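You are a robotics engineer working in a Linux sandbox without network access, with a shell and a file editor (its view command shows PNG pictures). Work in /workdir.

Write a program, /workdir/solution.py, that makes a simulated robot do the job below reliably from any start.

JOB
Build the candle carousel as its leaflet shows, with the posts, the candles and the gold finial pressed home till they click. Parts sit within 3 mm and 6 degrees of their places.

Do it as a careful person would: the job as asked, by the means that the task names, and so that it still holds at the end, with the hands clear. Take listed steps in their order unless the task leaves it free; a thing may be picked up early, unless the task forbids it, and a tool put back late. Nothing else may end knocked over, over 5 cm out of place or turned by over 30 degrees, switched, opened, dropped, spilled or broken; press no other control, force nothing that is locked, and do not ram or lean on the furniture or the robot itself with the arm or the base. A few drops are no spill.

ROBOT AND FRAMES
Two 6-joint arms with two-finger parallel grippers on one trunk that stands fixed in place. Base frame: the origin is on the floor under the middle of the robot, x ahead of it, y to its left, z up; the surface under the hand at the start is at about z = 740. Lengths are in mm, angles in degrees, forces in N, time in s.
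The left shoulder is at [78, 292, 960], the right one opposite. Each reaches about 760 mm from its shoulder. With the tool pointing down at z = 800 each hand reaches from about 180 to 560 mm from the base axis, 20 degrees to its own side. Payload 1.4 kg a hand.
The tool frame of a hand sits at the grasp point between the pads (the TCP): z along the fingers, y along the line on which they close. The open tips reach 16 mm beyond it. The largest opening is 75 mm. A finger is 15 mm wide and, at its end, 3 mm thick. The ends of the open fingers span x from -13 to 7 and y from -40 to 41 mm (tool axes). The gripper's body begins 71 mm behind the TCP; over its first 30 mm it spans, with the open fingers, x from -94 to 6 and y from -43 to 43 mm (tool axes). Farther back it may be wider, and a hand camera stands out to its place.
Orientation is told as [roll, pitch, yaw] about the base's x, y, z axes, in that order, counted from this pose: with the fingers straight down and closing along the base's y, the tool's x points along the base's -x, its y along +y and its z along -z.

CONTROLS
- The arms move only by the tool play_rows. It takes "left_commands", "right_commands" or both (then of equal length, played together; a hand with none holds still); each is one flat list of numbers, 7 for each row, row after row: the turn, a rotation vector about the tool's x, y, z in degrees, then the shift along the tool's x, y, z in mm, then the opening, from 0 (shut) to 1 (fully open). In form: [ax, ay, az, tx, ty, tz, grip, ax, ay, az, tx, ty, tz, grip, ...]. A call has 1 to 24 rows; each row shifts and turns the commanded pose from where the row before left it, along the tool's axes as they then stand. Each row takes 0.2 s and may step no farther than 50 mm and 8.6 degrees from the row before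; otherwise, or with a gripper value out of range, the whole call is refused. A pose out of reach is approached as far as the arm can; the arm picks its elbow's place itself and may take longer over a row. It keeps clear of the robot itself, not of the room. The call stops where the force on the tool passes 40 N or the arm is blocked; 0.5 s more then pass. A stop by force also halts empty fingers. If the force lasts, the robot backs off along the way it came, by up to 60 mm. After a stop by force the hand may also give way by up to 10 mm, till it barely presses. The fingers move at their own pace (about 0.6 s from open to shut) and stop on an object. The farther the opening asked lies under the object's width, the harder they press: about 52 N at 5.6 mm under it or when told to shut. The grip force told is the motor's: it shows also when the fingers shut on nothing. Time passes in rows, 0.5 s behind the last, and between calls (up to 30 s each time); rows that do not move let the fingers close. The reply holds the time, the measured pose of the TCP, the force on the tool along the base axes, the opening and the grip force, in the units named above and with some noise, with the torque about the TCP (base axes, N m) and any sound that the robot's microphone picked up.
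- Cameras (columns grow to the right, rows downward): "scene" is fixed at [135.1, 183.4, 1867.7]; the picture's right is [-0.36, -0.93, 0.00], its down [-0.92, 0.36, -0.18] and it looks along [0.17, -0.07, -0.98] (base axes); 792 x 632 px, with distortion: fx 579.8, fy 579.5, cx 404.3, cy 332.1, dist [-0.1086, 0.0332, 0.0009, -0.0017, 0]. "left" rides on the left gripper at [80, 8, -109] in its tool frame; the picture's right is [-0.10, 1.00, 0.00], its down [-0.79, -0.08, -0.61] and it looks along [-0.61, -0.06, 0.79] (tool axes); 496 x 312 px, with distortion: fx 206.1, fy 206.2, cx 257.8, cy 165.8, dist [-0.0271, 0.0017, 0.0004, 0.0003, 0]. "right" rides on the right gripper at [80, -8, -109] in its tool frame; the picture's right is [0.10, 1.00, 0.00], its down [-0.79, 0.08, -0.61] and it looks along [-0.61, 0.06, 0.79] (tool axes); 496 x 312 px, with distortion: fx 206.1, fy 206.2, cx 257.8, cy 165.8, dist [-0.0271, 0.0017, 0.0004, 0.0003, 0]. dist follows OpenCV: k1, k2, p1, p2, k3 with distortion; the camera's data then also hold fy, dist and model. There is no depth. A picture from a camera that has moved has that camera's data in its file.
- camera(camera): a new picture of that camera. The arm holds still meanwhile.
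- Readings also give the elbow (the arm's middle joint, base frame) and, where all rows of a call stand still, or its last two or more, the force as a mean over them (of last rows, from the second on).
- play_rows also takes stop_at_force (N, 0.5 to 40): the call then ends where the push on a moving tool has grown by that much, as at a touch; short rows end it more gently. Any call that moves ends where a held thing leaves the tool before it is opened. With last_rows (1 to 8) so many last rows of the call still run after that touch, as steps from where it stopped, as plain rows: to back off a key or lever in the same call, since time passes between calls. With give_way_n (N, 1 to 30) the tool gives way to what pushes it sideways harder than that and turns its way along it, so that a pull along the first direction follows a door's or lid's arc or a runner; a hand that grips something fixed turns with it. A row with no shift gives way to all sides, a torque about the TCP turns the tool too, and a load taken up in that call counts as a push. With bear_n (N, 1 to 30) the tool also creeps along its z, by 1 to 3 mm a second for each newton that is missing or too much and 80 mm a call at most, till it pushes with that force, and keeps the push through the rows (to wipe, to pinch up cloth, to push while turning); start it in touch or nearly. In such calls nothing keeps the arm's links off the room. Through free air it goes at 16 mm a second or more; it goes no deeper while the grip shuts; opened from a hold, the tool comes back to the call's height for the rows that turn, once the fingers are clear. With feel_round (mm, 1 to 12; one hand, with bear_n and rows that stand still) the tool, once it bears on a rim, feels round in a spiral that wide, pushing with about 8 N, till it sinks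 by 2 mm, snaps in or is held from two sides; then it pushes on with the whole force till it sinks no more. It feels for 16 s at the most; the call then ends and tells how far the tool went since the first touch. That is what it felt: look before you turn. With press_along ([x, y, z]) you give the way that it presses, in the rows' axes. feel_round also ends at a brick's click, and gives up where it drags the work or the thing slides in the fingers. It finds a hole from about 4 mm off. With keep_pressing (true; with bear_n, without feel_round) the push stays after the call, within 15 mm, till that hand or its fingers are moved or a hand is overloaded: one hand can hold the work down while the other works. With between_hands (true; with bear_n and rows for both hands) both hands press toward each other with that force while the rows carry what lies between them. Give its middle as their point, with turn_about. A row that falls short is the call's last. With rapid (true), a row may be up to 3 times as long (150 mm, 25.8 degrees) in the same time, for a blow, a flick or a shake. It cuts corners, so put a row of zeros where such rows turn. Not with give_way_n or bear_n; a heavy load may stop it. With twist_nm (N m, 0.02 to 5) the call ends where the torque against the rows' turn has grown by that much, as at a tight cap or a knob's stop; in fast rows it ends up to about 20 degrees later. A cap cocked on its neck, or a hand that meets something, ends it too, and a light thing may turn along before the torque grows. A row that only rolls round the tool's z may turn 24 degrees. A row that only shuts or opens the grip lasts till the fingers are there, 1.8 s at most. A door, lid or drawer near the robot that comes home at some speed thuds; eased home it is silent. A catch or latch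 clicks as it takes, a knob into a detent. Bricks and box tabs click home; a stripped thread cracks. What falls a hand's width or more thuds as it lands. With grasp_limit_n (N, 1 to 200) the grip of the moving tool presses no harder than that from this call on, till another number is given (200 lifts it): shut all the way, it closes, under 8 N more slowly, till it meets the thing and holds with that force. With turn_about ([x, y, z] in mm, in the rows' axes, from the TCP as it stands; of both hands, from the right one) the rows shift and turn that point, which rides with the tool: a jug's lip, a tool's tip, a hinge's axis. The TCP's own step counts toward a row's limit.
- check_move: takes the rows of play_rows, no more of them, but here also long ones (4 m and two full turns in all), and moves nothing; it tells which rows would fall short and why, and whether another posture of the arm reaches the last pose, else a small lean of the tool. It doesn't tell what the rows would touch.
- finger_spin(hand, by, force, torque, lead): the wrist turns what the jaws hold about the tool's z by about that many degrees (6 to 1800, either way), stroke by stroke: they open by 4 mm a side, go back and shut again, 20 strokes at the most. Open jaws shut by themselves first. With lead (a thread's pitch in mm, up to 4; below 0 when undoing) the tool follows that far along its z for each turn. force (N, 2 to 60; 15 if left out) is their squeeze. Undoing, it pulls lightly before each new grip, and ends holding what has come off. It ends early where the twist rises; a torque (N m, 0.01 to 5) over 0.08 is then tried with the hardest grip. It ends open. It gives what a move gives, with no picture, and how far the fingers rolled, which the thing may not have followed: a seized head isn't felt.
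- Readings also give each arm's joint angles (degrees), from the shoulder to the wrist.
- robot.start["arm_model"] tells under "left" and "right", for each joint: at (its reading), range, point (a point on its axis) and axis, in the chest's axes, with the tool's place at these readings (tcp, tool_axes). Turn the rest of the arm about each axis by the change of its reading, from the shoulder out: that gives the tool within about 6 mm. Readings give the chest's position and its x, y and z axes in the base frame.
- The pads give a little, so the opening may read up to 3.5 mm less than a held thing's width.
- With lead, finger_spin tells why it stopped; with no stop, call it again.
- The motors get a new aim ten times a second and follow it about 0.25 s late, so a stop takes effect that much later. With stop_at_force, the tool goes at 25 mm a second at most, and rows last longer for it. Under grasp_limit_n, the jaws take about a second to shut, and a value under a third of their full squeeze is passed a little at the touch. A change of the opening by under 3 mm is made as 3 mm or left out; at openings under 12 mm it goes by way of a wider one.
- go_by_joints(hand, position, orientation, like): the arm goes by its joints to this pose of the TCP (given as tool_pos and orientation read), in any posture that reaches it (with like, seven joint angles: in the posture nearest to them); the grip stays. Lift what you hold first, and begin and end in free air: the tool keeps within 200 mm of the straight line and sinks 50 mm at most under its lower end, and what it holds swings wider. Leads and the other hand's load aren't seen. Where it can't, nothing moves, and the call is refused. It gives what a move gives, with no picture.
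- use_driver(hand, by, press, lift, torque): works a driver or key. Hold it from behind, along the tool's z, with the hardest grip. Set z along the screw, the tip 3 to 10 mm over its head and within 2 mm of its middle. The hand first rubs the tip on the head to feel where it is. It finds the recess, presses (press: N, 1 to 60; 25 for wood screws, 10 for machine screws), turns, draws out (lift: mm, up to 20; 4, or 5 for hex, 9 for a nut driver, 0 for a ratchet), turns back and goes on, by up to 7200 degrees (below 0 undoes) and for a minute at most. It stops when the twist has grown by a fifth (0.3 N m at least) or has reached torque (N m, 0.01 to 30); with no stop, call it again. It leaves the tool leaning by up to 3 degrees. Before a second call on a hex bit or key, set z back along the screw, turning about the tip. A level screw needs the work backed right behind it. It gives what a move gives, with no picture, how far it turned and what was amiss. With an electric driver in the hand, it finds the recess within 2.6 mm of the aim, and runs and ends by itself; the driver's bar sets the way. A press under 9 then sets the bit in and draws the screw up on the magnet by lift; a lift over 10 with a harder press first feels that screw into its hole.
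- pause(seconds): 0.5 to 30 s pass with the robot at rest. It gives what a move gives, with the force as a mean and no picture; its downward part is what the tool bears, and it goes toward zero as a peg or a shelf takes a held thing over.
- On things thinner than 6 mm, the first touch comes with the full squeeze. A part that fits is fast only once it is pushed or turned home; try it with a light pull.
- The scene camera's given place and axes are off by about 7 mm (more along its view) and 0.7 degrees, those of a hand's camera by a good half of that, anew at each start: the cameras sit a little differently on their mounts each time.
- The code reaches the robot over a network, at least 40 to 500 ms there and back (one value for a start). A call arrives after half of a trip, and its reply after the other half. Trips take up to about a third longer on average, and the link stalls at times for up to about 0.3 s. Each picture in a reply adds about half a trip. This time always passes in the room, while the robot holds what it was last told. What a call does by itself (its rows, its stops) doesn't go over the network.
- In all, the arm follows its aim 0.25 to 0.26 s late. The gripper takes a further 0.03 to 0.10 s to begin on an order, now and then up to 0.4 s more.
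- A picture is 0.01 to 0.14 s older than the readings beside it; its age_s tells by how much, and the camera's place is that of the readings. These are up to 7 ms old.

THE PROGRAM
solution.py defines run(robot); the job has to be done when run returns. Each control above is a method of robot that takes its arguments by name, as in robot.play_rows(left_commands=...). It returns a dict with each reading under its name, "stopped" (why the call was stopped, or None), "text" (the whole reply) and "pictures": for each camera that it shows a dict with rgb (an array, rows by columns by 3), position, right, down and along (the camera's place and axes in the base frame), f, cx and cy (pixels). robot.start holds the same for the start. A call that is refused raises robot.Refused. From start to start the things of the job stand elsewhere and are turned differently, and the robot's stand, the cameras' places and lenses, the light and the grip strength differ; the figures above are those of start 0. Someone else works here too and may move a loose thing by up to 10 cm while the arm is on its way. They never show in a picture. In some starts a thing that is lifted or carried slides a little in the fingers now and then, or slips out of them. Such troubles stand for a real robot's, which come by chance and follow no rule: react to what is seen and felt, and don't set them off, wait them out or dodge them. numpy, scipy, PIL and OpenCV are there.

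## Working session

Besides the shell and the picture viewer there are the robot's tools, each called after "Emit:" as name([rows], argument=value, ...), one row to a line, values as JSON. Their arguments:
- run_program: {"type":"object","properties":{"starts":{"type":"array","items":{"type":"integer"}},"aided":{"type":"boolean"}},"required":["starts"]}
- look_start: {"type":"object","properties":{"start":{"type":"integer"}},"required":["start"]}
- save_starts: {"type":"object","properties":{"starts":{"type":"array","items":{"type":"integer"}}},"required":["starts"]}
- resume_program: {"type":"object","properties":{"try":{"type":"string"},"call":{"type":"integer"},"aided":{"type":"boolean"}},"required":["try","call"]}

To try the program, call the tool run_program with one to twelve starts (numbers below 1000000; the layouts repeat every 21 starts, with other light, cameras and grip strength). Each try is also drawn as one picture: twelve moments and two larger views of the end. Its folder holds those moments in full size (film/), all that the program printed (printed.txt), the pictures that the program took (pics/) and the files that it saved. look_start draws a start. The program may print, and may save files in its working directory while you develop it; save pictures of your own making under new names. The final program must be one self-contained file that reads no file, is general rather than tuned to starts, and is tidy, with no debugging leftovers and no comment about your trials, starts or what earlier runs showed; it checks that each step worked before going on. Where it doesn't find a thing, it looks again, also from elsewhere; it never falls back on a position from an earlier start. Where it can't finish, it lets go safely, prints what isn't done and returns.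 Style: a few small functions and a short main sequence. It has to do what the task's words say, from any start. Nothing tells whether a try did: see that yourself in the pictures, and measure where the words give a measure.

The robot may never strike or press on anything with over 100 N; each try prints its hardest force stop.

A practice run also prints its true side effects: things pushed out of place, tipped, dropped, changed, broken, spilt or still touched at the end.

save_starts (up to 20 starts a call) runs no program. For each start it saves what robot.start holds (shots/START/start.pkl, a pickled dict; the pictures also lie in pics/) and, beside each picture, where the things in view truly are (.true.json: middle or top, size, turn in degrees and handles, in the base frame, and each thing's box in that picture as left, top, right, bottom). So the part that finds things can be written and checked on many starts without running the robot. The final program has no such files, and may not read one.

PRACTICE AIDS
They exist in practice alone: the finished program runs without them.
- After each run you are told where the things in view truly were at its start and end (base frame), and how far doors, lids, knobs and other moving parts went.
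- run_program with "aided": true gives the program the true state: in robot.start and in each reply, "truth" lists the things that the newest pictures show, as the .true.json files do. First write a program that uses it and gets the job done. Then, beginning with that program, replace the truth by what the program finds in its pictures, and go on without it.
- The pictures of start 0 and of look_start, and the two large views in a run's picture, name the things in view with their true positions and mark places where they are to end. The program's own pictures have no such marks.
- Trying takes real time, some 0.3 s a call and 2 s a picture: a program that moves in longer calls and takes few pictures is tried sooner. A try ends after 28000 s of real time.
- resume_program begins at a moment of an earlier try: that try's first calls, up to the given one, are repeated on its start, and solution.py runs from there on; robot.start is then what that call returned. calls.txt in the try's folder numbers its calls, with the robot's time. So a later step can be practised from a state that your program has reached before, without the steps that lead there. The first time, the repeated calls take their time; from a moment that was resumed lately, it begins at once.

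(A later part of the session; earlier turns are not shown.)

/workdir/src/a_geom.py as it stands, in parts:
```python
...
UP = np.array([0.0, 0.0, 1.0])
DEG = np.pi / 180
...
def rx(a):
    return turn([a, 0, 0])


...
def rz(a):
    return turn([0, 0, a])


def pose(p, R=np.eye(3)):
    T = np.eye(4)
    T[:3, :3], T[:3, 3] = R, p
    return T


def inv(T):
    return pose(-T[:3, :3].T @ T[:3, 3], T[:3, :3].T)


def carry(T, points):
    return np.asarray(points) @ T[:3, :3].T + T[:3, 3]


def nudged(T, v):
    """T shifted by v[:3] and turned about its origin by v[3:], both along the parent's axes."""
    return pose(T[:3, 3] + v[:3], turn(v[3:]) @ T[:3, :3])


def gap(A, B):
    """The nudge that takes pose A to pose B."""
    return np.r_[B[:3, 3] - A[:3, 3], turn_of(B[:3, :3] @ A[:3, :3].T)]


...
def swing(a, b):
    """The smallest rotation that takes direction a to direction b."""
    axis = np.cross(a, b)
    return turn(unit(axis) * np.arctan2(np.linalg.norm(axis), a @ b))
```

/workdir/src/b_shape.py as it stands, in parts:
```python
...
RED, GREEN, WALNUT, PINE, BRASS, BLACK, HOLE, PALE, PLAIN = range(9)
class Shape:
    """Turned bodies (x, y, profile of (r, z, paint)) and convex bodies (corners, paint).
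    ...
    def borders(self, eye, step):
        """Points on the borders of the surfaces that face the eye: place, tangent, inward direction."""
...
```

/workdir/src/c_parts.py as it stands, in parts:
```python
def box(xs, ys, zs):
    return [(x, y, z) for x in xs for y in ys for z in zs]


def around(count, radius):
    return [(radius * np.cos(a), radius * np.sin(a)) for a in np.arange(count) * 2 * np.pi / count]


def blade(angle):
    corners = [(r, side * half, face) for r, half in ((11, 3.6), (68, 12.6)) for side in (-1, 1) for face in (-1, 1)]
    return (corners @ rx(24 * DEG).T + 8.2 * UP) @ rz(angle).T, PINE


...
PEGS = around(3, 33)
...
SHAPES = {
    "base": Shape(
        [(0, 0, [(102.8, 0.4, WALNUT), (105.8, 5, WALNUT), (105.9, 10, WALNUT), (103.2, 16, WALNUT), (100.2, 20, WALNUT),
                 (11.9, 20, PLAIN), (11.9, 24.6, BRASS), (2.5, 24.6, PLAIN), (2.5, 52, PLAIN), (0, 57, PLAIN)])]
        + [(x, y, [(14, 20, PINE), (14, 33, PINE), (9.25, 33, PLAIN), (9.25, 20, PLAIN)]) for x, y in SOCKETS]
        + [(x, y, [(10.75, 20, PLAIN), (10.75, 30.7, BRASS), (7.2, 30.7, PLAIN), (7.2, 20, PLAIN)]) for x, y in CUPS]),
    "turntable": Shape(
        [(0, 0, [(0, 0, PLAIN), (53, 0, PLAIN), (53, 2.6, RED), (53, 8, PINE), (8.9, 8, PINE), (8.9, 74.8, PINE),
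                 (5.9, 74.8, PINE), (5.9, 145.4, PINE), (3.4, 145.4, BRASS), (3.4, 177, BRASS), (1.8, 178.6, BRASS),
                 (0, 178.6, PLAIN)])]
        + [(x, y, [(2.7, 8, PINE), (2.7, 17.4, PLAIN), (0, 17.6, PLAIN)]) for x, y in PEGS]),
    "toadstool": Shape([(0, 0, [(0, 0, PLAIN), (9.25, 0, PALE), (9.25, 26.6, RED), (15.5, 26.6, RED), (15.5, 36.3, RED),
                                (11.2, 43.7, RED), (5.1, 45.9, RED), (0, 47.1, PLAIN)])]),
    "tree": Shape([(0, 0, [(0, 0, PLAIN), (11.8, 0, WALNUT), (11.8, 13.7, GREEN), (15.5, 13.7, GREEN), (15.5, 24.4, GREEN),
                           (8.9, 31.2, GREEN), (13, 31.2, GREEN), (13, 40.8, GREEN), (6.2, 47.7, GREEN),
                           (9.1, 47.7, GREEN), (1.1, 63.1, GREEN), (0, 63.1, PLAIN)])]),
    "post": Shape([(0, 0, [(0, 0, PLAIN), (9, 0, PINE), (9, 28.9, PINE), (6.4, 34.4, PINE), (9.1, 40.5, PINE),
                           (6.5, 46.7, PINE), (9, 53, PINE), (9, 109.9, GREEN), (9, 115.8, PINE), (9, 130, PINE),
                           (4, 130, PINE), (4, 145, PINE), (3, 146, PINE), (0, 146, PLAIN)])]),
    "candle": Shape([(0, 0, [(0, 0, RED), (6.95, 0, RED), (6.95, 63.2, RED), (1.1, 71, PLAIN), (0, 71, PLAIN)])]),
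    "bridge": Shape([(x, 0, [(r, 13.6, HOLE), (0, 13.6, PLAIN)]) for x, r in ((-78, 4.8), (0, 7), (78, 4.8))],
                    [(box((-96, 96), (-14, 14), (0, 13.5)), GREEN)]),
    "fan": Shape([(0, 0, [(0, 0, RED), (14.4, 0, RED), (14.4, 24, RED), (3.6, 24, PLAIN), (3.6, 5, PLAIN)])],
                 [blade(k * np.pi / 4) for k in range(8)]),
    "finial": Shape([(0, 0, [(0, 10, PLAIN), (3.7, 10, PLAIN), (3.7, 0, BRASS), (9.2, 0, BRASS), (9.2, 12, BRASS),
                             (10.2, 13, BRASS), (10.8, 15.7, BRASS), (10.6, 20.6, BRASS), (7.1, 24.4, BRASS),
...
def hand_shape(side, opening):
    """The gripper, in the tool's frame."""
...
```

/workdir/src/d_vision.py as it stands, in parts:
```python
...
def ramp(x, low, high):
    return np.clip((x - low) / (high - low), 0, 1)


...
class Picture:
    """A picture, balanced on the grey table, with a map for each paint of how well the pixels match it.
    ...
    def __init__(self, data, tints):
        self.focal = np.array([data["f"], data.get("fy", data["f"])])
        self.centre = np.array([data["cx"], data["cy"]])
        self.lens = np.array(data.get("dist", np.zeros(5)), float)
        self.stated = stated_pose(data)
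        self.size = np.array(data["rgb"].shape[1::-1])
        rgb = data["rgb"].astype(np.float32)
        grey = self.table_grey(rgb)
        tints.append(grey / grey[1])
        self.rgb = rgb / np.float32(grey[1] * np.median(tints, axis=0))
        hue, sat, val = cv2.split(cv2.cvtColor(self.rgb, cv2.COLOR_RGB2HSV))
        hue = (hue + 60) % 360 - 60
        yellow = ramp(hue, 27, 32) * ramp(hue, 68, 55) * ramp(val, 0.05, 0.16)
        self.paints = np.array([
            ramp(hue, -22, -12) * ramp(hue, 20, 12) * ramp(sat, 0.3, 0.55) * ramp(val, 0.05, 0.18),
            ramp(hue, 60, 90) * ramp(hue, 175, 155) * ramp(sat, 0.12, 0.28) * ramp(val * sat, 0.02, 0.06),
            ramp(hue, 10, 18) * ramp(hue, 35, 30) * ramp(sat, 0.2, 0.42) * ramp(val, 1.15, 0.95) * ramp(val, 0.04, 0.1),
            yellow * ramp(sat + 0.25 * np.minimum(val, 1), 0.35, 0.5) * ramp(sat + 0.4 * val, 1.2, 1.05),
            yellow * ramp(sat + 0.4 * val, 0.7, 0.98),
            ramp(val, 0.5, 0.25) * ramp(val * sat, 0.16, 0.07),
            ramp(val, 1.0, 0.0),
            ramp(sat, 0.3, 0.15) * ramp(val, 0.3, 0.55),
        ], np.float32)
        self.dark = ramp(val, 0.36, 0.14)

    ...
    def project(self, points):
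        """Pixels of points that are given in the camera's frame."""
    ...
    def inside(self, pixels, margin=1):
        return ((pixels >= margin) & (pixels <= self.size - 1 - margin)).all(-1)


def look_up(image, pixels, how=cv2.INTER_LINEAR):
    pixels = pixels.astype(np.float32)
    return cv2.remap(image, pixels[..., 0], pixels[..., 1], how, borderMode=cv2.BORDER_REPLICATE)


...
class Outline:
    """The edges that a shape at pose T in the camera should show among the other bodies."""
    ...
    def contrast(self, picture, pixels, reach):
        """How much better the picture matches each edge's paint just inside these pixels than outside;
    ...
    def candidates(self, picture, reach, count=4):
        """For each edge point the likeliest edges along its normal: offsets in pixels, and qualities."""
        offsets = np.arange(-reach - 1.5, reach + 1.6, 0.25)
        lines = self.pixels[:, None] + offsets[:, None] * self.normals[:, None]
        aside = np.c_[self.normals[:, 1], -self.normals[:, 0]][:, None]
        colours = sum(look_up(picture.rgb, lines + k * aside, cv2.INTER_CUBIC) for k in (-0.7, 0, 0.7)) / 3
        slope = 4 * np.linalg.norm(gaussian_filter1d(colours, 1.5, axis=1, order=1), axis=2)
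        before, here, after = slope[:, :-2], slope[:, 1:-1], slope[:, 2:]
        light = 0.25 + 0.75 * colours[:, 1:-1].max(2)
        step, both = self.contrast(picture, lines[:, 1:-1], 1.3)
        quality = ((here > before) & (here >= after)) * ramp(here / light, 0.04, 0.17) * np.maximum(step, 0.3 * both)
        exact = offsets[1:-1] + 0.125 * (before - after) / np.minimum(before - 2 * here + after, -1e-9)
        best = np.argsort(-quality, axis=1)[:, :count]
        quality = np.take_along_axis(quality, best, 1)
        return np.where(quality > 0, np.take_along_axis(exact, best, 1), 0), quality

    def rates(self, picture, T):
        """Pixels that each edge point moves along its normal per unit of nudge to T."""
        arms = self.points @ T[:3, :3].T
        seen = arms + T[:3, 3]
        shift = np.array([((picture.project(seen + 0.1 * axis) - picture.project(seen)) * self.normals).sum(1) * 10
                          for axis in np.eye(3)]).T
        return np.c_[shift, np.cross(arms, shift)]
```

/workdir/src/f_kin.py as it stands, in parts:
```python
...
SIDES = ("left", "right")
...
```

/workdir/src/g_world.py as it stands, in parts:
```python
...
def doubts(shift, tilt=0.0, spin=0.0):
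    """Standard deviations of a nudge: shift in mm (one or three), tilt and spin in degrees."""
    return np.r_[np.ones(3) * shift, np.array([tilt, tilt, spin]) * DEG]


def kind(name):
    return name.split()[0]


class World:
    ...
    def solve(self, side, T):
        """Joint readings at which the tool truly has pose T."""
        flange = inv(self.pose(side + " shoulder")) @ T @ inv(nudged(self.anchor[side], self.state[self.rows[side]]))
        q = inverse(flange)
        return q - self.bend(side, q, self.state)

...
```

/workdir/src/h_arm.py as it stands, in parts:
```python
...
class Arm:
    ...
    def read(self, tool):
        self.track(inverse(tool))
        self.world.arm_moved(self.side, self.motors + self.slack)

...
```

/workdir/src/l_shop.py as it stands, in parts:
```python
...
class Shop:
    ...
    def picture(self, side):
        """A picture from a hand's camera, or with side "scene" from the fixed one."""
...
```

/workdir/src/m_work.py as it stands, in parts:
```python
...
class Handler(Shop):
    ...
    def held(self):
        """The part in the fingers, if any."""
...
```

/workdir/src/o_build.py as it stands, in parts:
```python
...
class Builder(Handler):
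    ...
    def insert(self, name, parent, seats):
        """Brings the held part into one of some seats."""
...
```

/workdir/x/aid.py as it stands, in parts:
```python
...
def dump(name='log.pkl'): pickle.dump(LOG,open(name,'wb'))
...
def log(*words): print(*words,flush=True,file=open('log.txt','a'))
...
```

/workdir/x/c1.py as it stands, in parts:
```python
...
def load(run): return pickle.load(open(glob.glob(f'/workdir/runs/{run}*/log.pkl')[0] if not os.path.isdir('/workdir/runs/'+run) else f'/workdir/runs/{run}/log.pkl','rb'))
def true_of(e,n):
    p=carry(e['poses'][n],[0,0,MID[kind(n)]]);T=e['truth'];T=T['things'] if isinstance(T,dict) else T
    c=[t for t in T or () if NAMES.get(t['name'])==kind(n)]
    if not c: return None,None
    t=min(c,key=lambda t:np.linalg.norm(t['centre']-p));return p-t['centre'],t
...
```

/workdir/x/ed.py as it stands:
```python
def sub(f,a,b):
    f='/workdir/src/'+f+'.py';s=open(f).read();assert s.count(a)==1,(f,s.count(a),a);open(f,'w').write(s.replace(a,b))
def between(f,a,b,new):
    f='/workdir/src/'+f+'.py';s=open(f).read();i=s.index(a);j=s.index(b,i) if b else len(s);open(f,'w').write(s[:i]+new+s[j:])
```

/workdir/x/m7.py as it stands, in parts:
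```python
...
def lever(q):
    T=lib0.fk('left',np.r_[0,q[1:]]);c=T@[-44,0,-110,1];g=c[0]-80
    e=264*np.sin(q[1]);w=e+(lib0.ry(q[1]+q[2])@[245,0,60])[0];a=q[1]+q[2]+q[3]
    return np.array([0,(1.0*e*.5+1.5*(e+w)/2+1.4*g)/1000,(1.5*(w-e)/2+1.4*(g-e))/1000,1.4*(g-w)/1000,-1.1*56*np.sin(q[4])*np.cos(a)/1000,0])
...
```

```bash
cd /workdir && cat > x/cal.py <<'EOF'
# truth-based joint fit of shapes to logged hand pictures
exec(open('/workdir/x/c1.py').read().split("if __name__")[0])
import re,copy,random
MID=dict(base=28.5,turntable=89.5,tree=31,toadstool=23,bridge=7,fan=12.1,post=73,candle=33,finial=17,block=11.4)
def true_pose(e,n):
    d,t=true_of(e,n)
    if t is None or np.linalg.norm(d)>12: return None
    k=kind(n);B=e['poses'][n];held=e['parents'][n] in SIDES;c=np.array(t['centre'],float);c[2]=(c[2]+sum(t['foot_top_z']))/3
    if t['tilt']>6: return None
    R=B[:3,:3] if held or t['tilt']>0 else swing(B[:3,2],UP)@B[:3,:3]
    per={'base':180,'block':180,'bridge':180,'turntable':120,'fan':45}.get(k);sp=.001
    if per:
        a=(t['yaw']+30*(k=='turntable')-np.arctan2(R[1,0],R[0,0])/DEG+per/2)%per-per/2
        if k=='fan': sp=3
        elif abs(a)>8: return None
        else: R=rz(a*DEG)@R;sp=.35
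    sz=.25
    if not held and t['tilt']==0:
        z0={'base':740,'block':740}.get(k) or next((z for z in (740,745,760,773.6,765.6,890) if abs(t['foot_top_z'][0]-z)<.6),None)
        if z0: c[2]=z0+MID[k];sz=.15
    return pose(c-MID[k]*R[:,2],R),doubts([.3,.3,sz],1.5 if held else .5 if t['tilt'] or k=='turntable' else .2 if e['parents'][n] else .03,sp)
def gather(runs,want=lambda e:True,far=330):
    V=[]
    for run in runs:
        for i,e in enumerate(load(run)):
            if e['side']=='scene' or not e['truth'] or not want(e): continue
            th={}
            for n in e['poses']:
                if n in SIDES: continue
                r=true_pose(e,n)
                if r: th[n]=r
            V.append(dict(run=run,i=i,e=e,th=th))
    return V
def shapes_src():
    s=open('/workdir/src/c_parts.py').read();return s
class Par:
    """profile numbers of one kind as parameters; equal numbers in the same column are tied"""
    def __init__(s,k,spec): s.k=k;s.spec=spec;s.P=dict(spec[1])
    def build(s,**ch): return s.spec[0](**{**s.P,**ch})
def prep(v,SH,far):
    e=v['e'];v['pic']=Picture(e['pic'],list(e['tints']));v['cam']=e['cam'].copy();v['T']={n:T.copy() for n,(T,_) in v['th'].items()}
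    eye=inv(e['cam']);v['use']=[]
    for n in v['th']:
        m=carry(eye@v['T'][n],SH[kind(n)].middle)
        if np.linalg.norm(m)<far+60*(n=='base') and m[2]>30 and v['pic'].inside(v['pic'].project(m[None]),-40)[0]: v['use'].append(n)
    # start the camera from the belief relative to the biggest thing
    ref=next((n for n in ('base','block','turntable') if n in v['use']),v['use'][0] if v['use'] else None)
    if ref: v['cam']=pose(carry(v['T'][ref],SH[kind(ref)].middle)-carry(e['poses'][ref],SH[kind(ref)].middle))@v['cam']
    v['cam0']=v['cam'].copy();v['hand']={s:inv(e['cam'])@e['poses'][s] for s in SIDES}
def system(v,SH,ALT,free,w,extra):
    """normal equations of a view; the local unknowns are eliminated"""
    pic,e=v['pic'],v['e'];eye=inv(v['cam']);n=len(free)+extra;m=6*(1+len(v['use']));A=np.zeros((m+n,m+n));b=np.zeros(m+n);rows=[]
    B={x:(SH[kind(x)],eye@v['T'][x] if x in v['T'] else inv(e['cam'])@T) for x,T in e['poses'].items() if x not in SIDES}
    B.update({s:(hand_shape(s,round(e['opening'][s]*2)/2),v['hand'][s]) for s in SIDES});Rr=np.kron(np.eye(2),eye[:3,:3])
    for j,x in enumerate(v['use']):
        sh,T=B[x];o=Outline(pic,sh,T,[bb for y,bb in B.items() if y!=x],eye[:3,2])
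        sl=slice(6+6*j,12+6*j);T0,sd=v['th'][x];lever=np.eye(6);lever[:3,3:]=-np.cross(np.eye(3),MID[kind(x)]*T0[:3,2]);pr=lever.T@np.diag(1/sd**2)@lever
        A[sl,sl]+=pr;b[sl]-=pr@gap(T0,v['T'][x])
        if len(o.points)<10: continue
        d,q=o.candidates(pic,5 if w>1.4 else 3);J=o.rates(pic,T)@Rr;X=np.zeros((len(d),m+n));X[:,sl]=J
        arm=v['T'][x][:3,3]-v['cam'][:3,3];X[:,:3]=-J[:,:3];X[:,3:6]=-J[:,3:]-np.cross(arm,J[:,:3])
        ey=inv(T)[:3,3];step=2.5*np.linalg.norm(carry(T,sh.middle))/pic.focal[0]
        for c,(k,p) in enumerate(free):
            if k==kind(x):
                Y=ALT[k,p].borders(ey,step)[0];dist,i=cKDTree(Y).query(o.points)
                X[:,m+c]=((pic.project(carry(T,Y[i]))-o.pixels)*o.normals).sum(1)/.02*(dist<.06)
        ins,out=(look_up(pic.rgb,(o.pixels+s*2*o.normals)[:,None])[:,0].mean(1) for s in (-1,1));con=(ins-out)/(ins+out+1e-3)
        feat=np.c_[~o.shaded,con,o.normals][:,:extra];X[:,m+len(free):]=feat;d=d-(feat@EXTRA[:extra])[:,None]
        bel=q*np.exp(-.5*(d/w)**2);bel/=bel.sum(1,keepdims=True)+.25;f=1/max(w,.45)**2/(1+bel.sum()/150);W=bel.sum(1)*f
        A+=(X.T*W)@X;b+=X.T@((bel*d).sum(1)*f)
        rows.append((x,o,(bel*d).sum(1)/(bel.sum(1)+1e-9),bel.sum(1),con))
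    pr=np.diag(1/doubts(6,2,2)**2);A[:6,:6]+=pr;b[:6]-=pr@gap(v['cam0'],v['cam'])
    Hi=np.linalg.inv(A[:m,:m]);C=A[m:,:m];v['rows']=rows;v['back']=(Hi,b[:m],C)
    return A[m:,m:]-C@Hi@C.T,b[m:]-C@Hi@b[:m]
def update(v,x):
    Hi,g,C=v['back'];s=Hi@(g-C.T@x);v['cam']=nudged(v['cam'],s[:6])
    for j,n in enumerate(v['use']): v['T'][n]=nudged(v['T'][n],s[6+6*j:12+6*j])
EXTRA=np.zeros(4)
def calibrate(V,pars,free,widths,extra=2,psig=1.,quiet=False):
    P0={(k,p):pars[k].spec[1][p] for k,p in free}
    for w in widths:
        SH={**SHAPES,**{k:p.build() for k,p in pars.items()}};fr=free if w<1.4 else [];ex=extra if w<1.4 else 0
        ALT={(k,p):pars[k].build(**{p:pars[k].P[p]+.02}) for k,p in fr};n=len(fr)+ex
        A=np.eye(n)/psig**2;b=np.r_[[P0[k,p]-pars[k].P[p] for k,p in fr],-EXTRA[:ex]]/psig**2
        for v in V:
            a,c=system(v,SH,ALT,fr,w,ex);A+=a;b+=c
        x=np.linalg.solve(A,b) if n else np.zeros(0)
        for (k,p),y in zip(fr,x): pars[k].P[p]+=y
        EXTRA[:ex]+=x[len(fr):]
        for v in V: update(v,x)
    sd=np.sqrt(np.diag(np.linalg.inv(A))) if n else []
    for k in pars:
        R=[r for v in V for r in v['rows'] if kind(r[0])==k]
        if R:
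            d,wt=np.concatenate([r[2] for r in R]),np.concatenate([r[3] for r in R])
            print(k,len(R),'rms %.2f found %.2f'%(np.sqrt(d*d@wt/wt.sum()),(wt>.4).mean()),' '.join(f'{p}={pars[k].P[p]:.2f}'+(f'~{s:.1f}' if s>.15 else '') for (kk,p),s in zip(fr,sd) if kk==k))
    print('extra',EXTRA)
def lathe(*pts): return (0,0,list(pts))
SPEC=dict(
 base=(lambda r0,r1,z1,r2,z2,r3,z3,r4,z4,rw,zw,rs,zs,ri,rc,zc,rj,sx,cx,cy:Shape([lathe((r0,.4,WALNUT),(r1,z1,WALNUT),(r2,z2,WALNUT),(r3,z3,WALNUT),(r4,z4,WALNUT),(rw,z4,PLAIN),(rw,zw,BRASS),(2.5,zw,PLAIN),(2.5,52,PLAIN),(0,57,PLAIN))]
    +[(x*sx,0,[(rs,z4,PINE),(rs,zs,PINE),(ri,zs,PLAIN),(ri,z4,PLAIN)]) for x in(1,-1)]+[(x*cx,y*cy,[(rc,z4,PLAIN),(rc,zc,BRASS),(rj,zc,PLAIN),(rj,z4,PLAIN)]) for x in(1,-1) for y in(1,-1)]),
    dict(r0=102.8,r1=105.8,z1=5,r2=105.9,z2=10,r3=103.2,z3=16,r4=100.2,z4=20,rw=11.9,zw=24.6,rs=14,zs=33,ri=9.25,rc=10.75,zc=30.7,rj=7.2,sx=78,cx=58,cy=62)),
 turntable=(lambda r0,z0,z1,r1,z2,r2,z3,r3,rp,zp,pr:Shape([lathe((0,0,PLAIN),(r0,0,PLAIN),(r0,z0,RED),(r0,z1,PINE),(r1,z1,PINE),(r1,z2,PINE),(r2,z2,PINE),(r2,z3,PINE),(r3,z3,BRASS),(r3,177,BRASS),(1.8,178.6,BRASS),(0,178.6,PLAIN))]
    +[(x,y,[(rp,z1,PINE),(rp,zp,PLAIN),(0,zp+.2,PLAIN)]) for x,y in around(3,pr)]),dict(r0=53,z0=2.6,z1=8,r1=8.9,z2=74.8,r2=5.9,z3=145.4,r3=3.4,rp=2.7,zp=17.4,pr=33)),
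 toadstool=(lambda z0,r0,z1,r1,z2,r2,z3,r3,z4,z5:Shape([lathe((0,z0,PLAIN),(r0,z0,PALE),(r0,z1,RED),(r1,z1,RED),(r1,z2,RED),(r2,z3,RED),(r3,z4,RED),(0,z5,PLAIN))]),dict(z0=0,r0=9.05,z1=26,r1=15.2,z2=35.5,r2=11,z3=42.7,r3=5,z4=44.9,z5=46)),
 tree=(lambda z0,r0,z1,r1,z2,r2,z3,r3,z4,r4,z5,r5,r6,z6:Shape([lathe((0,z0,PLAIN),(r0,z0,WALNUT),(r0,z1,GREEN),(r1,z1,GREEN),(r1,z2,GREEN),(r2,z3,GREEN),(r3,z3,GREEN),(r3,z4,GREEN),(r4,z5,GREEN),(r5,z5,GREEN),(r6,z6,GREEN),(0,z6,PLAIN))]),
    dict(z0=0,r0=11.6,z1=13.5,r1=15.3,z2=24,r2=8.7,z3=30.7,r3=12.8,z4=40.1,r4=6.1,z5=46.9,r5=8.9,r6=1.1,z6=62)),
 post=(lambda r0,z1,r1,z2,r2,z3,r3,z4,z5,z6,z7,z8,r4:Shape([lathe((0,0,PLAIN),(r0,0,PINE),(r0,z1,PINE),(r1,z2,PINE),(r2,z3,PINE),(r3,z4,PINE),(r0,z5,PINE),(r0,z6,GREEN),(r0,z7,PINE),(r0,z8,PINE),(r4,z8,PINE),(r4,145,PINE),(3,146,PINE),(0,146,PLAIN))]),
    dict(r0=9,z1=28.9,r1=6.4,z2=34.4,r2=9.1,z3=40.5,r3=6.5,z4=46.7,z5=53,z6=109.9,z7=115.8,z8=130,r4=4)),
 candle=(lambda z0,r0,z1,r1,z2:Shape([lathe((0,z0,RED),(r0,z0,RED),(r0,z1,RED),(r1,z2,PLAIN),(0,z2,PLAIN))]),dict(z0=0,r0=6.95,z1=63.2,r1=1.1,z2=71)),
 bridge=(lambda a,b,h,r0,r1:Shape([(x,0,[(r,h+.1,HOLE),(0,h+.1,PLAIN)]) for x,r in((-78,r0),(0,r1),(78,r0))],[(box((-a,a),(-b,b),(0,h)),GREEN)]),dict(a=96,b=14,h=13.5,r0=4.8,r1=7)),
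 fan=(lambda z0,r0,z1,ra,ha,rb,hb,zb,tw:Shape([lathe((0,z0,RED),(r0,z0,RED),(r0,z1,RED),(3.6,z1,PLAIN),(3.6,5,PLAIN))],[((np.array([(r,s*h,f) for r,h in((ra,ha),(rb,hb)) for s in(-1,1) for f in(-1,1)])@rx(tw*DEG).T+zb*UP)@rz(k*np.pi/4).T,PINE) for k in range(8)]),
    dict(z0=0,r0=14.4,z1=24,ra=11,ha=3.6,rb=68,hb=12.6,zb=8.2,tw=24)),
 finial=(lambda z0,r0,z1,r1,z2,r2,z3,r3,z4,r4,z5,r5,z6,r6,z7:Shape([lathe((0,10,PLAIN),(3.7,10,PLAIN),(3.7,z0,BRASS),(r0,z0,BRASS),(r0,z1,BRASS),(r1,z2,BRASS),(r2,z3,BRASS),(r3,z4,BRASS),(r4,z5,BRASS),(r5,z6,BRASS),(r6,z7,BRASS),(0,z7,PLAIN))]),
    dict(z0=0,r0=9.2,z1=12,r1=10.2,z2=13,r2=10.8,z3=15.7,r3=10.6,z4=20.6,r4=7.1,z5=24.4,r5=2.5,z6=28.7,r6=1,z7=34.2)),
 block=(lambda a,b,h:Shape(hulls=[(box((-a,a),(-b,b),(0,h)),PINE)]),dict(a=85,b=51.8,h=22.8)))
def pick(runs,per=3):
    out=[]
    for run in runs:
        cnt=Counter();V=gather([run]);random.Random(1).shuffle(V)
        for v in V:
            e=v['e'];held=[n for n,p in e['parents'].items() if p in SIDES];names=e.get('names',())
            if e['tag']!='look' or len(names)<2: continue
            key=(kind(held[0]) if held else 'open '+kind(names[-1]),e['side'],'base' in names)
            if held and held[0] not in v['th']: continue
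            cnt[key]+=1
            if cnt[key]<=(per if held else 1): out.append(v)
    return out
if __name__=='__main__':
    import time;t0=time.time()
    V=pick(['020_start%d'%s for s in (0,4,6,8,10)]);pars={k:Par(k,s) for k,s in SPEC.items()};SH={k:p.build() for k,p in pars.items()}
    for v in V: prep(v,SH,300)
    V=[v for v in V if len(v['use'])>1];print(len(V),'views')
    free=[(k,p) for k in pars for p in pars[k].P]
    calibrate(V,pars,free,(2.5,2,1.5,1.2,1,.8,.6,.5,.5),extra=int(sys.argv[1]));print(time.time()-t0)
    for v in V: v.pop('back')
    pickle.dump((V,{k:p.P for k,p in pars.items()},EXTRA),open('/workdir/v/cal%s.pkl'%sys.argv[1],'wb'))
EOF
(timeout 560 python3 x/cal.py 4 > v/cal4.txt 2>&1 &) ; timeout 560 python3 x/cal.py 0; sleep 5; cat v/cal4.txt
```

```text
0 views
extra [0. 0. 0. 0.]
2.952380895614624
0 views
extra [0. 0. 0. 0.]
2.9310364723205566
```

```bash
cd /workdir && python3 - <<'EOF'
__name__='x'
exec(open('/workdir/x/cal.py').read())
V=gather(['020_start8']);print(len(V));v=V[40];print(v['th'].keys(),v['e']['tag'],v['e'].get('names'),v['e']['parents'])
V=pick(['020_start8']);print(len(V));pars={k:Par(k,s) for k,s in SPEC.items()};SH={k:p.build() for k,p in pars.items()}
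for v in V[:5]: prep(v,SH,300);print(v['use'])
EOF
```

```text
233
dict_keys(['base', 'bridge', 'toadstool 2', 'turntable', 'tree', 'toadstool 1']) look ('base', 'turntable', 'toadstool 2') {'scene camera': None, 'left shoulder': None, 'left': 'left shoulder', 'left camera': 'left', 'right shoulder': None, 'right': 'right shoulder', 'right camera': 'right', 'base': None, 'block': None, 'fan': None, 'bridge': None, 'toadstool 2': 'left', 'finial': None, 'turntable': 'base', 'tree': None, 'post 1': 'block', 'post 2': 'block', 'candle 1': 'block', 'candle 2': 'block', 'candle 3': 'block', 'candle 4': 'block', 'toadstool 1': None}
0
```

```bash
cd /workdir && sed -i "s/held=\[n for n,p in e\['parents'\].items() if p in SIDES\]/held=[n for n,p in e['parents'].items() if p in SIDES and 'camera' not in n]/" x/cal.py && (timeout 570 python3 x/cal.py 4 > v/cal4.txt 2>&1 &) ; timeout 560 python3 x/cal.py 0; sleep 8; cat v/cal4.txt
```

```text
103 views
base 86 rms 0.31 found 0.79 r0=102.09 r1=106.26 z1=7.00~0.2 r2=106.38 z2=7.49 r3=103.74 z3=15.00 r4=100.06 z4=20.16 rw=11.90~1.0 zw=24.60~1.0 rs=14.04 zs=33.17 ri=8.90 rc=10.80 zc=30.89 rj=6.95 sx=77.93 cx=57.89 cy=61.93
turntable 40 rms 0.32 found 0.79 r0=53.35 z0=2.46 z1=7.57 r1=8.72 z2=74.22 r2=5.75 z3=144.81 r3=3.18 rp=2.66 zp=16.83 pr=33.03
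toadstool 43 rms 0.30 found 0.74 z0=0.23 r0=9.00 z1=25.98 r1=14.93 z2=35.07 r2=10.88 z3=42.32 r3=5.92~0.3 z4=44.24 z5=45.89
tree 56 rms 0.30 found 0.79 z0=0.03 r0=11.51 z1=13.64 r1=14.99 z2=23.58 r2=7.93~0.2 z3=30.97 r3=12.78 z4=39.69 r4=5.45 z5=46.82 r5=8.63 r6=0.95 z6=61.47
post 55 rms 0.30 found 0.83 r0=8.84 z1=30.39~0.2 r1=6.40 z2=35.80 r2=8.98 z3=41.61 r3=6.42 z4=47.76 z5=53.64 z6=109.87 z7=115.51 z8=129.74 r4=3.77
candle 73 rms 0.27 found 0.91 z0=-0.18~0.3 r0=6.68 z1=63.48 r1=1.23 z2=70.88
bridge 31 rms 0.26 found 0.83 a=95.75 b=13.92 h=13.14 r0=4.89 r1=7.01
fan 16 rms 0.31 found 0.79 z0=-0.08 r0=14.49 z1=23.41 ra=10.98~1.0 ha=3.75~0.2 rb=69.93 hb=13.01 zb=6.89 tw=23.59
finial 8 rms 0.26 found 0.62 z0=-0.27 r0=9.16 z1=11.65~0.2 r1=10.37~0.2 z2=11.76~0.2 r2=10.73~0.3 z3=14.76~0.3 r3=10.13~0.3 z4=20.71~0.3 r4=6.55~0.4 z5=23.99~0.3 r5=2.64~0.2 z6=27.55~0.3 r6=0.74 z7=33.29~0.2
block 13 rms 0.25 found 0.93 a=85.17 b=52.27 h=22.07
extra [0. 0. 0. 0.]
104.22146797180176
103 views
base 86 rms 0.30 found 0.79 r0=102.18 r1=106.40 z1=7.10~0.2 r2=106.53 z2=7.64 r3=104.01 z3=14.85~0.2 r4=100.38 z4=20.20 rw=11.90~1.0 zw=24.60~1.0 rs=13.91 zs=33.25 ri=9.14 rc=10.73 zc=31.01 rj=7.18 sx=77.98 cx=57.92 cy=61.96
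turntable 40 rms 0.30 found 0.79 r0=53.13 z0=2.28 z1=7.62 r1=8.80 z2=74.40 r2=5.88 z3=144.66 r3=3.39 rp=2.80 zp=17.12 pr=32.98
toadstool 43 rms 0.28 found 0.74 z0=0.29 r0=8.98 z1=25.92 r1=14.98 z2=35.55 r2=10.85 z3=42.60 r3=5.50~0.3 z4=44.60 z5=46.07
tree 56 rms 0.30 found 0.77 z0=-0.01 r0=11.75 z1=13.80 r1=15.17 z2=23.77 r2=8.22~0.2 z3=30.94 r3=12.88 z4=39.98 r4=5.79 z5=46.80 r5=8.89 r6=1.13 z6=61.59
post 55 rms 0.28 found 0.83 r0=8.92 z1=30.12~0.2 r1=6.53 z2=35.82 r2=8.97 z3=41.77 r3=6.54 z4=47.82 z5=53.87 z6=109.74 z7=115.74 z8=129.85 r4=3.92
candle 71 rms 0.26 found 0.91 z0=0.66~0.3 r0=6.84 z1=63.67 r1=1.19 z2=71.15
bridge 31 rms 0.25 found 0.83 a=95.81 b=13.97 h=13.47 r0=5.00 r1=7.37
fan 16 rms 0.29 found 0.80 z0=0.10 r0=14.64 z1=23.72 ra=11.00~1.0 ha=3.59~0.2 rb=69.87 hb=12.96 zb=7.06 tw=23.85
finial 8 rms 0.27 found 0.59 z0=-0.33~0.2 r0=9.29 z1=11.53~0.2 r1=10.07~0.2 z2=11.75~0.2 r2=10.83~0.3 z3=15.73~0.9 r3=10.31~0.3 z4=20.87~0.3 r4=6.85~0.4 z5=24.07~0.4 r5=2.79~0.2 z6=27.88~0.3 r6=0.95~0.2 z7=33.47~0.2
block 13 rms 0.24 found 0.92 a=85.08 b=52.23 h=22.27
extra [-0.04  0.46 -0.54 -0.28]
103.71967220306396
```

```bash
cd /workdir && cp -r src src_020 && cat > x/cal2.py <<'EOF'
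__name__='x'
exec(open('/workdir/x/cal.py').read())
import time
G=float(sys.argv[1])
_init=Picture.__init__
def init(s,d,t):
    _init(s,d,t);s.centre=s.centre-.5;s.linear=s.rgb**np.float32(G)
Picture.__init__=init
def candidates(self, picture, reach, count=4):
        offsets = np.arange(-reach - 1.5, reach + 1.6, 0.25)
        lines = self.pixels[:, None] + offsets[:, None] * self.normals[:, None]
        aside = np.c_[self.normals[:, 1], -self.normals[:, 0]][:, None]
        colours = sum(look_up(picture.linear, lines + k * aside, cv2.INTER_CUBIC) for k in (-0.7, 0, 0.7)) / 3
        slope = 4 * np.linalg.norm(gaussian_filter1d(colours, 1.5, axis=1, order=1), axis=2)
        before, here, after = slope[:, :-2], slope[:, 1:-1], slope[:, 2:]
        c=np.maximum(colours[:, 1:-1].max(2),1e-3)**(1/G)
        light = (0.25 + 0.75 * c)*G*c**(G-1)
        step, both = self.contrast(picture, lines[:, 1:-1], 1.3)
        quality = ((here > before) & (here >= after)) * ramp(here / light, 0.04, 0.17) * np.maximum(step, 0.3 * both)
        exact = offsets[1:-1] + 0.125 * (before - after) / np.minimum(before - 2 * here + after, -1e-9)
        best = np.argsort(-quality, axis=1)[:, :count]
        quality = np.take_along_axis(quality, best, 1)
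        return np.where(quality > 0, np.take_along_axis(exact, best, 1), 0), quality
Outline.candidates=candidates
V,P,_=pickle.load(open('/workdir/v/cal4.pkl','rb'));pars={k:Par(k,s) for k,s in SPEC.items()}
for k in pars: pars[k].P=P[k]
for v in V: v['pic']=Picture(v['e']['pic'],list(v['e']['tints']))
free=[(k,p) for k in pars for p in pars[k].P]
calibrate(V,pars,free,(1.45,1,.8,.6,.5,.5),extra=4)
for run in sorted({v['run'] for v in V}):
  for side in SIDES:
    R=[r for v in V if v['run']==run and v['e']['side']==side for r in v['rows']]
    if R:
        d,w,c=(np.concatenate([r[k] for r in R]) for k in (2,3,4));X=np.c_[np.ones(len(c)),c];print(run,side,np.linalg.solve((X.T*w)@X,(X.T*w)@d),end=' | ')
EOF
(python3 x/cal2.py 1.6 > v/cal4.txt 2>&1 &) ; python3 x/cal2.py 2.2; sleep 4; echo; cut -c1-40 v/cal4.txt | head -11; tail -1 v/cal4.txt
```

```text
base 86 rms 0.29 found 0.77 r0=102.60 r1=106.22 z1=6.36~0.2 r2=106.62 z2=7.50 r3=104.48 z3=13.95~0.2 r4=100.54 z4=20.09 rw=11.90~1.0 zw=24.60~1.0 rs=13.87 zs=33.18 ri=9.31 rc=10.72 zc=30.97 rj=7.26 sx=78.03 cx=57.96 cy=62.01
turntable 40 rms 0.28 found 0.74 r0=53.03 z0=2.20 z1=7.60 r1=8.82 z2=74.43 r2=5.91 z3=144.63 r3=3.41 rp=2.78 zp=17.07 pr=33.00
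toadstool 43 rms 0.27 found 0.69 z0=0.28 r0=8.96 z1=25.91 r1=15.02 z2=35.59 r2=10.98 z3=42.53 r3=6.13~0.3 z4=44.47 z5=46.18
tree 56 rms 0.26 found 0.77 z0=-0.02 r0=11.75 z1=13.85 r1=15.24 z2=23.74 r2=8.80~0.2 z3=30.85 r3=12.89 z4=39.95 r4=5.77 z5=46.80 r5=8.91 r6=1.16 z6=61.57
post 55 rms 0.26 found 0.81 r0=8.94 z1=29.94~0.2 r1=6.58 z2=35.78 r2=8.97 z3=41.73 r3=6.54 z4=47.76 z5=53.70 z6=109.65 z7=115.72 z8=129.77 r4=3.93
candle 71 rms 0.23 found 0.88 z0=0.85~0.3 r0=6.96 z1=63.66 r1=1.20 z2=71.27
bridge 31 rms 0.24 found 0.79 a=95.80 b=13.95 h=13.50 r0=5.03 r1=7.47
fan 16 rms 0.27 found 0.78 z0=0.18 r0=14.65 z1=23.68 ra=11.01~1.0 ha=3.55~0.2 rb=69.83 hb=12.96 zb=7.04 tw=23.95
finial 8 rms 0.23 found 0.55 z0=-0.26~0.2 r0=9.29 z1=11.52~0.2 r1=10.03~0.2 z2=11.80~0.3 r2=10.86~0.3 z3=15.69~0.9 r3=10.35~0.3 z4=20.80~0.3 r4=6.70~0.5 z5=24.25~0.4 r5=2.85~0.2 z6=27.77~0.3 r6=0.88~0.2 z7=33.58~0.2
block 13 rms 0.24 found 0.88 a=84.95 b=52.18 h=22.24
extra [ 0.   -0.12  0.    0.  ]
020_start0 left [0.01 0.01] | 020_start0 right [-0.01  0.05] | 020_start10 left [0.01 0.02] | 020_start10 right [-0.01 -0.01] | 020_start4 left [0.01 0.04] | 020_start4 right [-0.   -0.01] | 020_start6 left [0.01 0.05] | 020_start6 right [-0.01 -0.07] | 020_start8 left [-0.   -0.03] | 
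base 86 rms 0.29 found 0.78 r0=102.28 r1
turntable 40 rms 0.28 found 0.77 r0=53.0
toadstool 43 rms 0.27 found 0.73 z0=0.32
tree 56 rms 0.27 found 0.79 z0=-0.01 r0=
post 55 rms 0.26 found 0.82 r0=8.93 z1=3
candle 70 rms 0.24 found 0.91 z0=0.98~0.
bridge 31 rms 0.24 found 0.81 a=95.82 b=
fan 16 rms 0.27 found 0.79 z0=0.16 r0=14
finial 8 rms 0.24 found 0.56 z0=-0.25~0.
block 13 rms 0.24 found 0.91 a=85.00 b=5
extra [-0.01  0.12  0.02  0.09]
020_start0 left [0.01 0.07] | 020_start0 right [-0.01  0.09] | 020_start10 left [ 0.01 -0.03] | 020_start10 right [-0.01 -0.05] | 020_start4 left [0.   0.02] | 020_start4 right [ 0.   -0.03] | 020_start6 left [0.01 0.12] | 020_start6 right [-0.02  0.  ] | 020_start8 left [-0.01 -0.09] | 
```

```bash
cd /workdir && python3 - <<'EOF'
import sys;sys.path.insert(0,'x')
from ed import *
sub('d_vision','np.array([data["cx"], data["cy"]])','np.array([data["cx"], data["cy"]]) - 0.5')
sub('d_vision','''        hue, sat, val = cv2.split''','''        self.light = self.rgb ** 2
        hue, sat, val = cv2.split''')
sub('d_vision','look_up(picture.rgb, lines + k * aside','look_up(picture.light, lines + k * aside')
sub('d_vision','''        light = 0.25 + 0.75 * colours[:, 1:-1].max(2)
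''','''        level = np.sqrt(np.maximum(colours[:, 1:-1].max(2), 1e-3))
''')
sub('d_vision','ramp(here / light, 0.04, 0.17) * np.maximum(step, 0.3 * both)','''ramp(here / (level * (0.5 + 1.5 * level)), 0.035, 0.15) \\
            * np.maximum(step, 0.3 * both)''')
s=open('x/cal.py').read()
s=s.replace("    if t['tilt']>6: return None\n","    if t['tilt']>6 and (k!='finial' or abs(np.arccos(B[2,2])/DEG-t['tilt'])>5): return None\n").replace("doubts([.3,.3,sz],1.5 if held","doubts([.3,.3,sz],3 if t['tilt']>6 else 1.5 if held")
s=s.replace("if e['tag']!='look' or len(names)<2: continue","if e['tag']!='look' or len(names)<2 and 'finial' not in names: continue").replace("if cnt[key]<=(per if held else 1)","if cnt[key]<=(per+6*('finial' in names) if held else 2)")
s=s.replace("V=[v for v in V if len(v['use'])>1]","V=[v for v in V if len(v['use'])>1 or v['use']==['finial']]").replace("V=pick(['020_start%d'%s for s in (0,4,6,8,10)])","V=pick(['020_start%d'%s for s in (0,4,6,8,10)],4)")
open('x/cal.py','w').write(s)
EOF
python3 x/cal.py 2; python3 - <<'EOF'
import pickle
L=pickle.load(open('/workdir/runs/020_start0/log.pkl','rb'));print([i for i,e in enumerate(L) if 'finial' in e.get('names',())])
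L=pickle.load(open('/workdir/runs/020_start8/log.pkl','rb'));print([i for i,e in enumerate(L) if 'finial' in e.get('names',())])
EOF
```

```text
161 views
base 126 rms 0.29 found 0.78 r0=102.63 r1=106.41 z1=6.42~0.2 r2=106.66 z2=7.43 r3=104.23 z3=14.54 r4=100.54 z4=20.03 rw=11.90~1.0 zw=24.60~1.0 rs=13.88 zs=33.10 ri=9.31 rc=10.73 zc=30.89 rj=7.28 sx=78.07 cx=57.99 cy=62.05
turntable 59 rms 0.28 found 0.76 r0=53.05 z0=2.10 z1=7.52 r1=8.81 z2=74.27 r2=5.93 z3=144.68 r3=3.44 rp=2.78 zp=16.99 pr=32.99
toadstool 58 rms 0.27 found 0.71 z0=0.25 r0=8.98 z1=25.86 r1=15.02 z2=35.52 r2=11.04 z3=42.46 r3=6.14~0.2 z4=44.40 z5=46.12
tree 81 rms 0.27 found 0.78 z0=-0.13 r0=11.75 z1=13.78 r1=15.26 z2=23.66 r2=8.86~0.2 z3=30.83 r3=12.91 z4=39.90 r4=5.83 z5=46.74 r5=8.94 r6=1.19 z6=61.54
post 92 rms 0.25 found 0.82 r0=8.93 z1=29.86~0.2 r1=6.57 z2=35.77 r2=8.95 z3=41.72 r3=6.56 z4=47.78 z5=53.72 z6=109.69 z7=115.77 z8=129.83 r4=3.92
candle 123 rms 0.24 found 0.90 z0=1.15~0.2 r0=6.96 z1=63.78 r1=1.16 z2=71.32
bridge 53 rms 0.24 found 0.77 a=95.85 b=13.95 h=13.49 r0=5.03 r1=7.46
fan 34 rms 0.27 found 0.80 z0=0.22 r0=14.68 z1=23.72 ra=10.76~0.7 ha=3.50 rb=69.87 hb=12.96 zb=7.10 tw=23.95
finial 39 rms 0.28 found 0.54 z0=-0.17 r0=9.31 z1=11.71 r1=10.12 z2=11.80 r2=10.91 z3=15.74~0.4 r3=10.64 z4=20.50~0.2 r4=6.73~0.2 z5=24.40~0.2 r5=2.87 z6=27.80 r6=0.90 z7=33.65
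block 19 rms 0.25 found 0.91 a=84.98 b=52.10 h=22.39
extra [ 0.   -0.04  0.    0.  ]
157.89749383926392
[445, 446, 447, 448, 449, 450, 451, 452, 453, 454, 455, 456, 457, 458, 459, 460, 461, 462, 463, 464, 465, 466, 467, 468, 469, 470, 471, 472, 473, 474, 475, 478, 479, 480, 481, 482, 483, 484, 485, 486, 487, 488, 489, 490, 491, 492, 493, 494, 495, 496, 497, 498, 499, 500, 501, 502, 503, 504, 505, 506, 507, 508, 511, 512, 513, 514, 515, 516, 517, 518, 519, 520, 521, 522, 523, 524, 525]
[235, 236, 237, 238, 239, 240, 241, 242, 243, 244, 245, 246, 247, 248, 249, 250, 251, 252, 253]
```

```bash
cd /workdir && python3 - <<'EOF'
import sys;sys.path.insert(0,'x')
from ed import *
sub('c_parts','''(102.8, 0.4, WALNUT), (105.8, 5, WALNUT), (105.9, 10, WALNUT), (103.2, 16, WALNUT), (100.2, 20, WALNUT),''','''(102.6, 0.4, WALNUT), (106.4, 6.4, WALNUT), (106.6, 7.5, WALNUT), (104.2, 14.5, WALNUT), (100.5, 20, WALNUT),''')
sub('c_parts','[(14, 20, PINE), (14, 33, PINE), (9.25, 33, PLAIN), (9.25, 20, PLAIN)]','[(13.9, 20, PINE), (13.9, 33.1, PINE), (9.3, 33.1, PLAIN), (9.3, 20, PLAIN)]')
sub('c_parts','(10.75, 30.7, BRASS), (7.2, 30.7, PLAIN), (7.2, 20, PLAIN)','(10.75, 30.9, BRASS), (7.3, 30.9, PLAIN), (7.3, 20, PLAIN)')
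between('c_parts','    "turntable": Shape(','    "finial": Shape(','''    "turntable": Shape(
        [(0, 0, [(0, 0, PLAIN), (53, 0, PLAIN), (53, 2.1, RED), (53, 7.5, PINE), (8.8, 7.5, PINE), (8.8, 74.3, PINE),
                 (5.95, 74.3, PINE), (5.95, 144.7, PINE), (3.45, 144.7, BRASS), (3.45, 177, BRASS), (1.8, 178.6, BRASS),
                 (0, 178.6, PLAIN)])]
        + [(x, y, [(2.8, 7.5, PINE), (2.8, 17, PLAIN), (0, 17.2, PLAIN)]) for x, y in PEGS]),
    "toadstool": Shape([(0, 0, [(0, 0.2, PLAIN), (9, 0.2, PALE), (9, 25.85, RED), (15, 25.85, RED), (15, 35.5, RED),
                                (11, 42.5, RED), (6.1, 44.4, RED), (0, 46.1, PLAIN)])]),
    "tree": Shape([(0, 0, [(0, 0, PLAIN), (11.75, 0, WALNUT), (11.75, 13.8, GREEN), (15.25, 13.8, GREEN),
                           (15.25, 23.7, GREEN), (8.9, 30.8, GREEN), (12.9, 30.8, GREEN), (12.9, 39.9, GREEN),
                           (5.8, 46.75, GREEN), (8.95, 46.75, GREEN), (1.2, 61.5, GREEN), (0, 61.5, PLAIN)])]),
    "post": Shape([(0, 0, [(0, 0, PLAIN), (8.95, 0, PINE), (8.95, 29.85, PINE), (6.55, 35.8, PINE), (8.95, 41.75, PINE),
                           (6.55, 47.8, PINE), (8.95, 53.75, PINE), (8.95, 109.7, GREEN), (8.95, 115.8, PINE),
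                           (8.95, 129.85, PINE), (3.9, 129.85, PINE), (3.9, 145, PINE), (3, 146, PINE), (0, 146, PLAIN)])]),
    "candle": Shape([(0, 0, [(0, 0.8, RED), (6.95, 0.8, RED), (6.95, 63.8, RED), (1.15, 71.3, PLAIN), (0, 71.3, PLAIN)])]),
    "bridge": Shape([(x, 0, [(r, 13.6, HOLE), (0, 13.6, PLAIN)]) for x, r in ((-78, 5), (0, 7.45), (78, 5))],
                    [(box((-95.85, 95.85), (-13.95, 13.95), (0, 13.5)), GREEN)]),
    "fan": Shape([(0, 0, [(0, 0.2, RED), (14.7, 0.2, RED), (14.7, 23.7, RED), (3.6, 23.7, PLAIN), (3.6, 5, PLAIN)])],
                 [blade(k * np.pi / 4) for k in range(8)]),
''')
sub('c_parts','((11, 3.6), (68, 12.6))','((11, 3.5), (69.9, 13))');sub('c_parts','8.2 * UP','7.1 * UP')
between('c_parts','    "finial": Shape(','}\n\n\n@lru','''    "finial": Shape([(0, 0, [(0, 10, PLAIN), (3.7, 10, PLAIN), (3.7, 0, BRASS), (9.3, 0, BRASS), (9.3, 11.7, BRASS),
                             (10.1, 11.8, BRASS), (10.9, 15.7, BRASS), (10.65, 20.5, BRASS), (6.75, 24.4, BRASS),
                             (2.9, 27.8, BRASS), (0.9, 33.7, BRASS), (0, 33.7, PLAIN)])]),
    "block": Shape(hulls=[(box((-85, 85), (-52.1, 52.1), (0, 22.4)), PINE)]),
''')
EOF
python3 x/show2.py 020_start0 446:finial 448:finial 450:finial 524:finial @020_start8 236:finial 238:finial 240:finial 252:finial
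```

```text
(no output)
```

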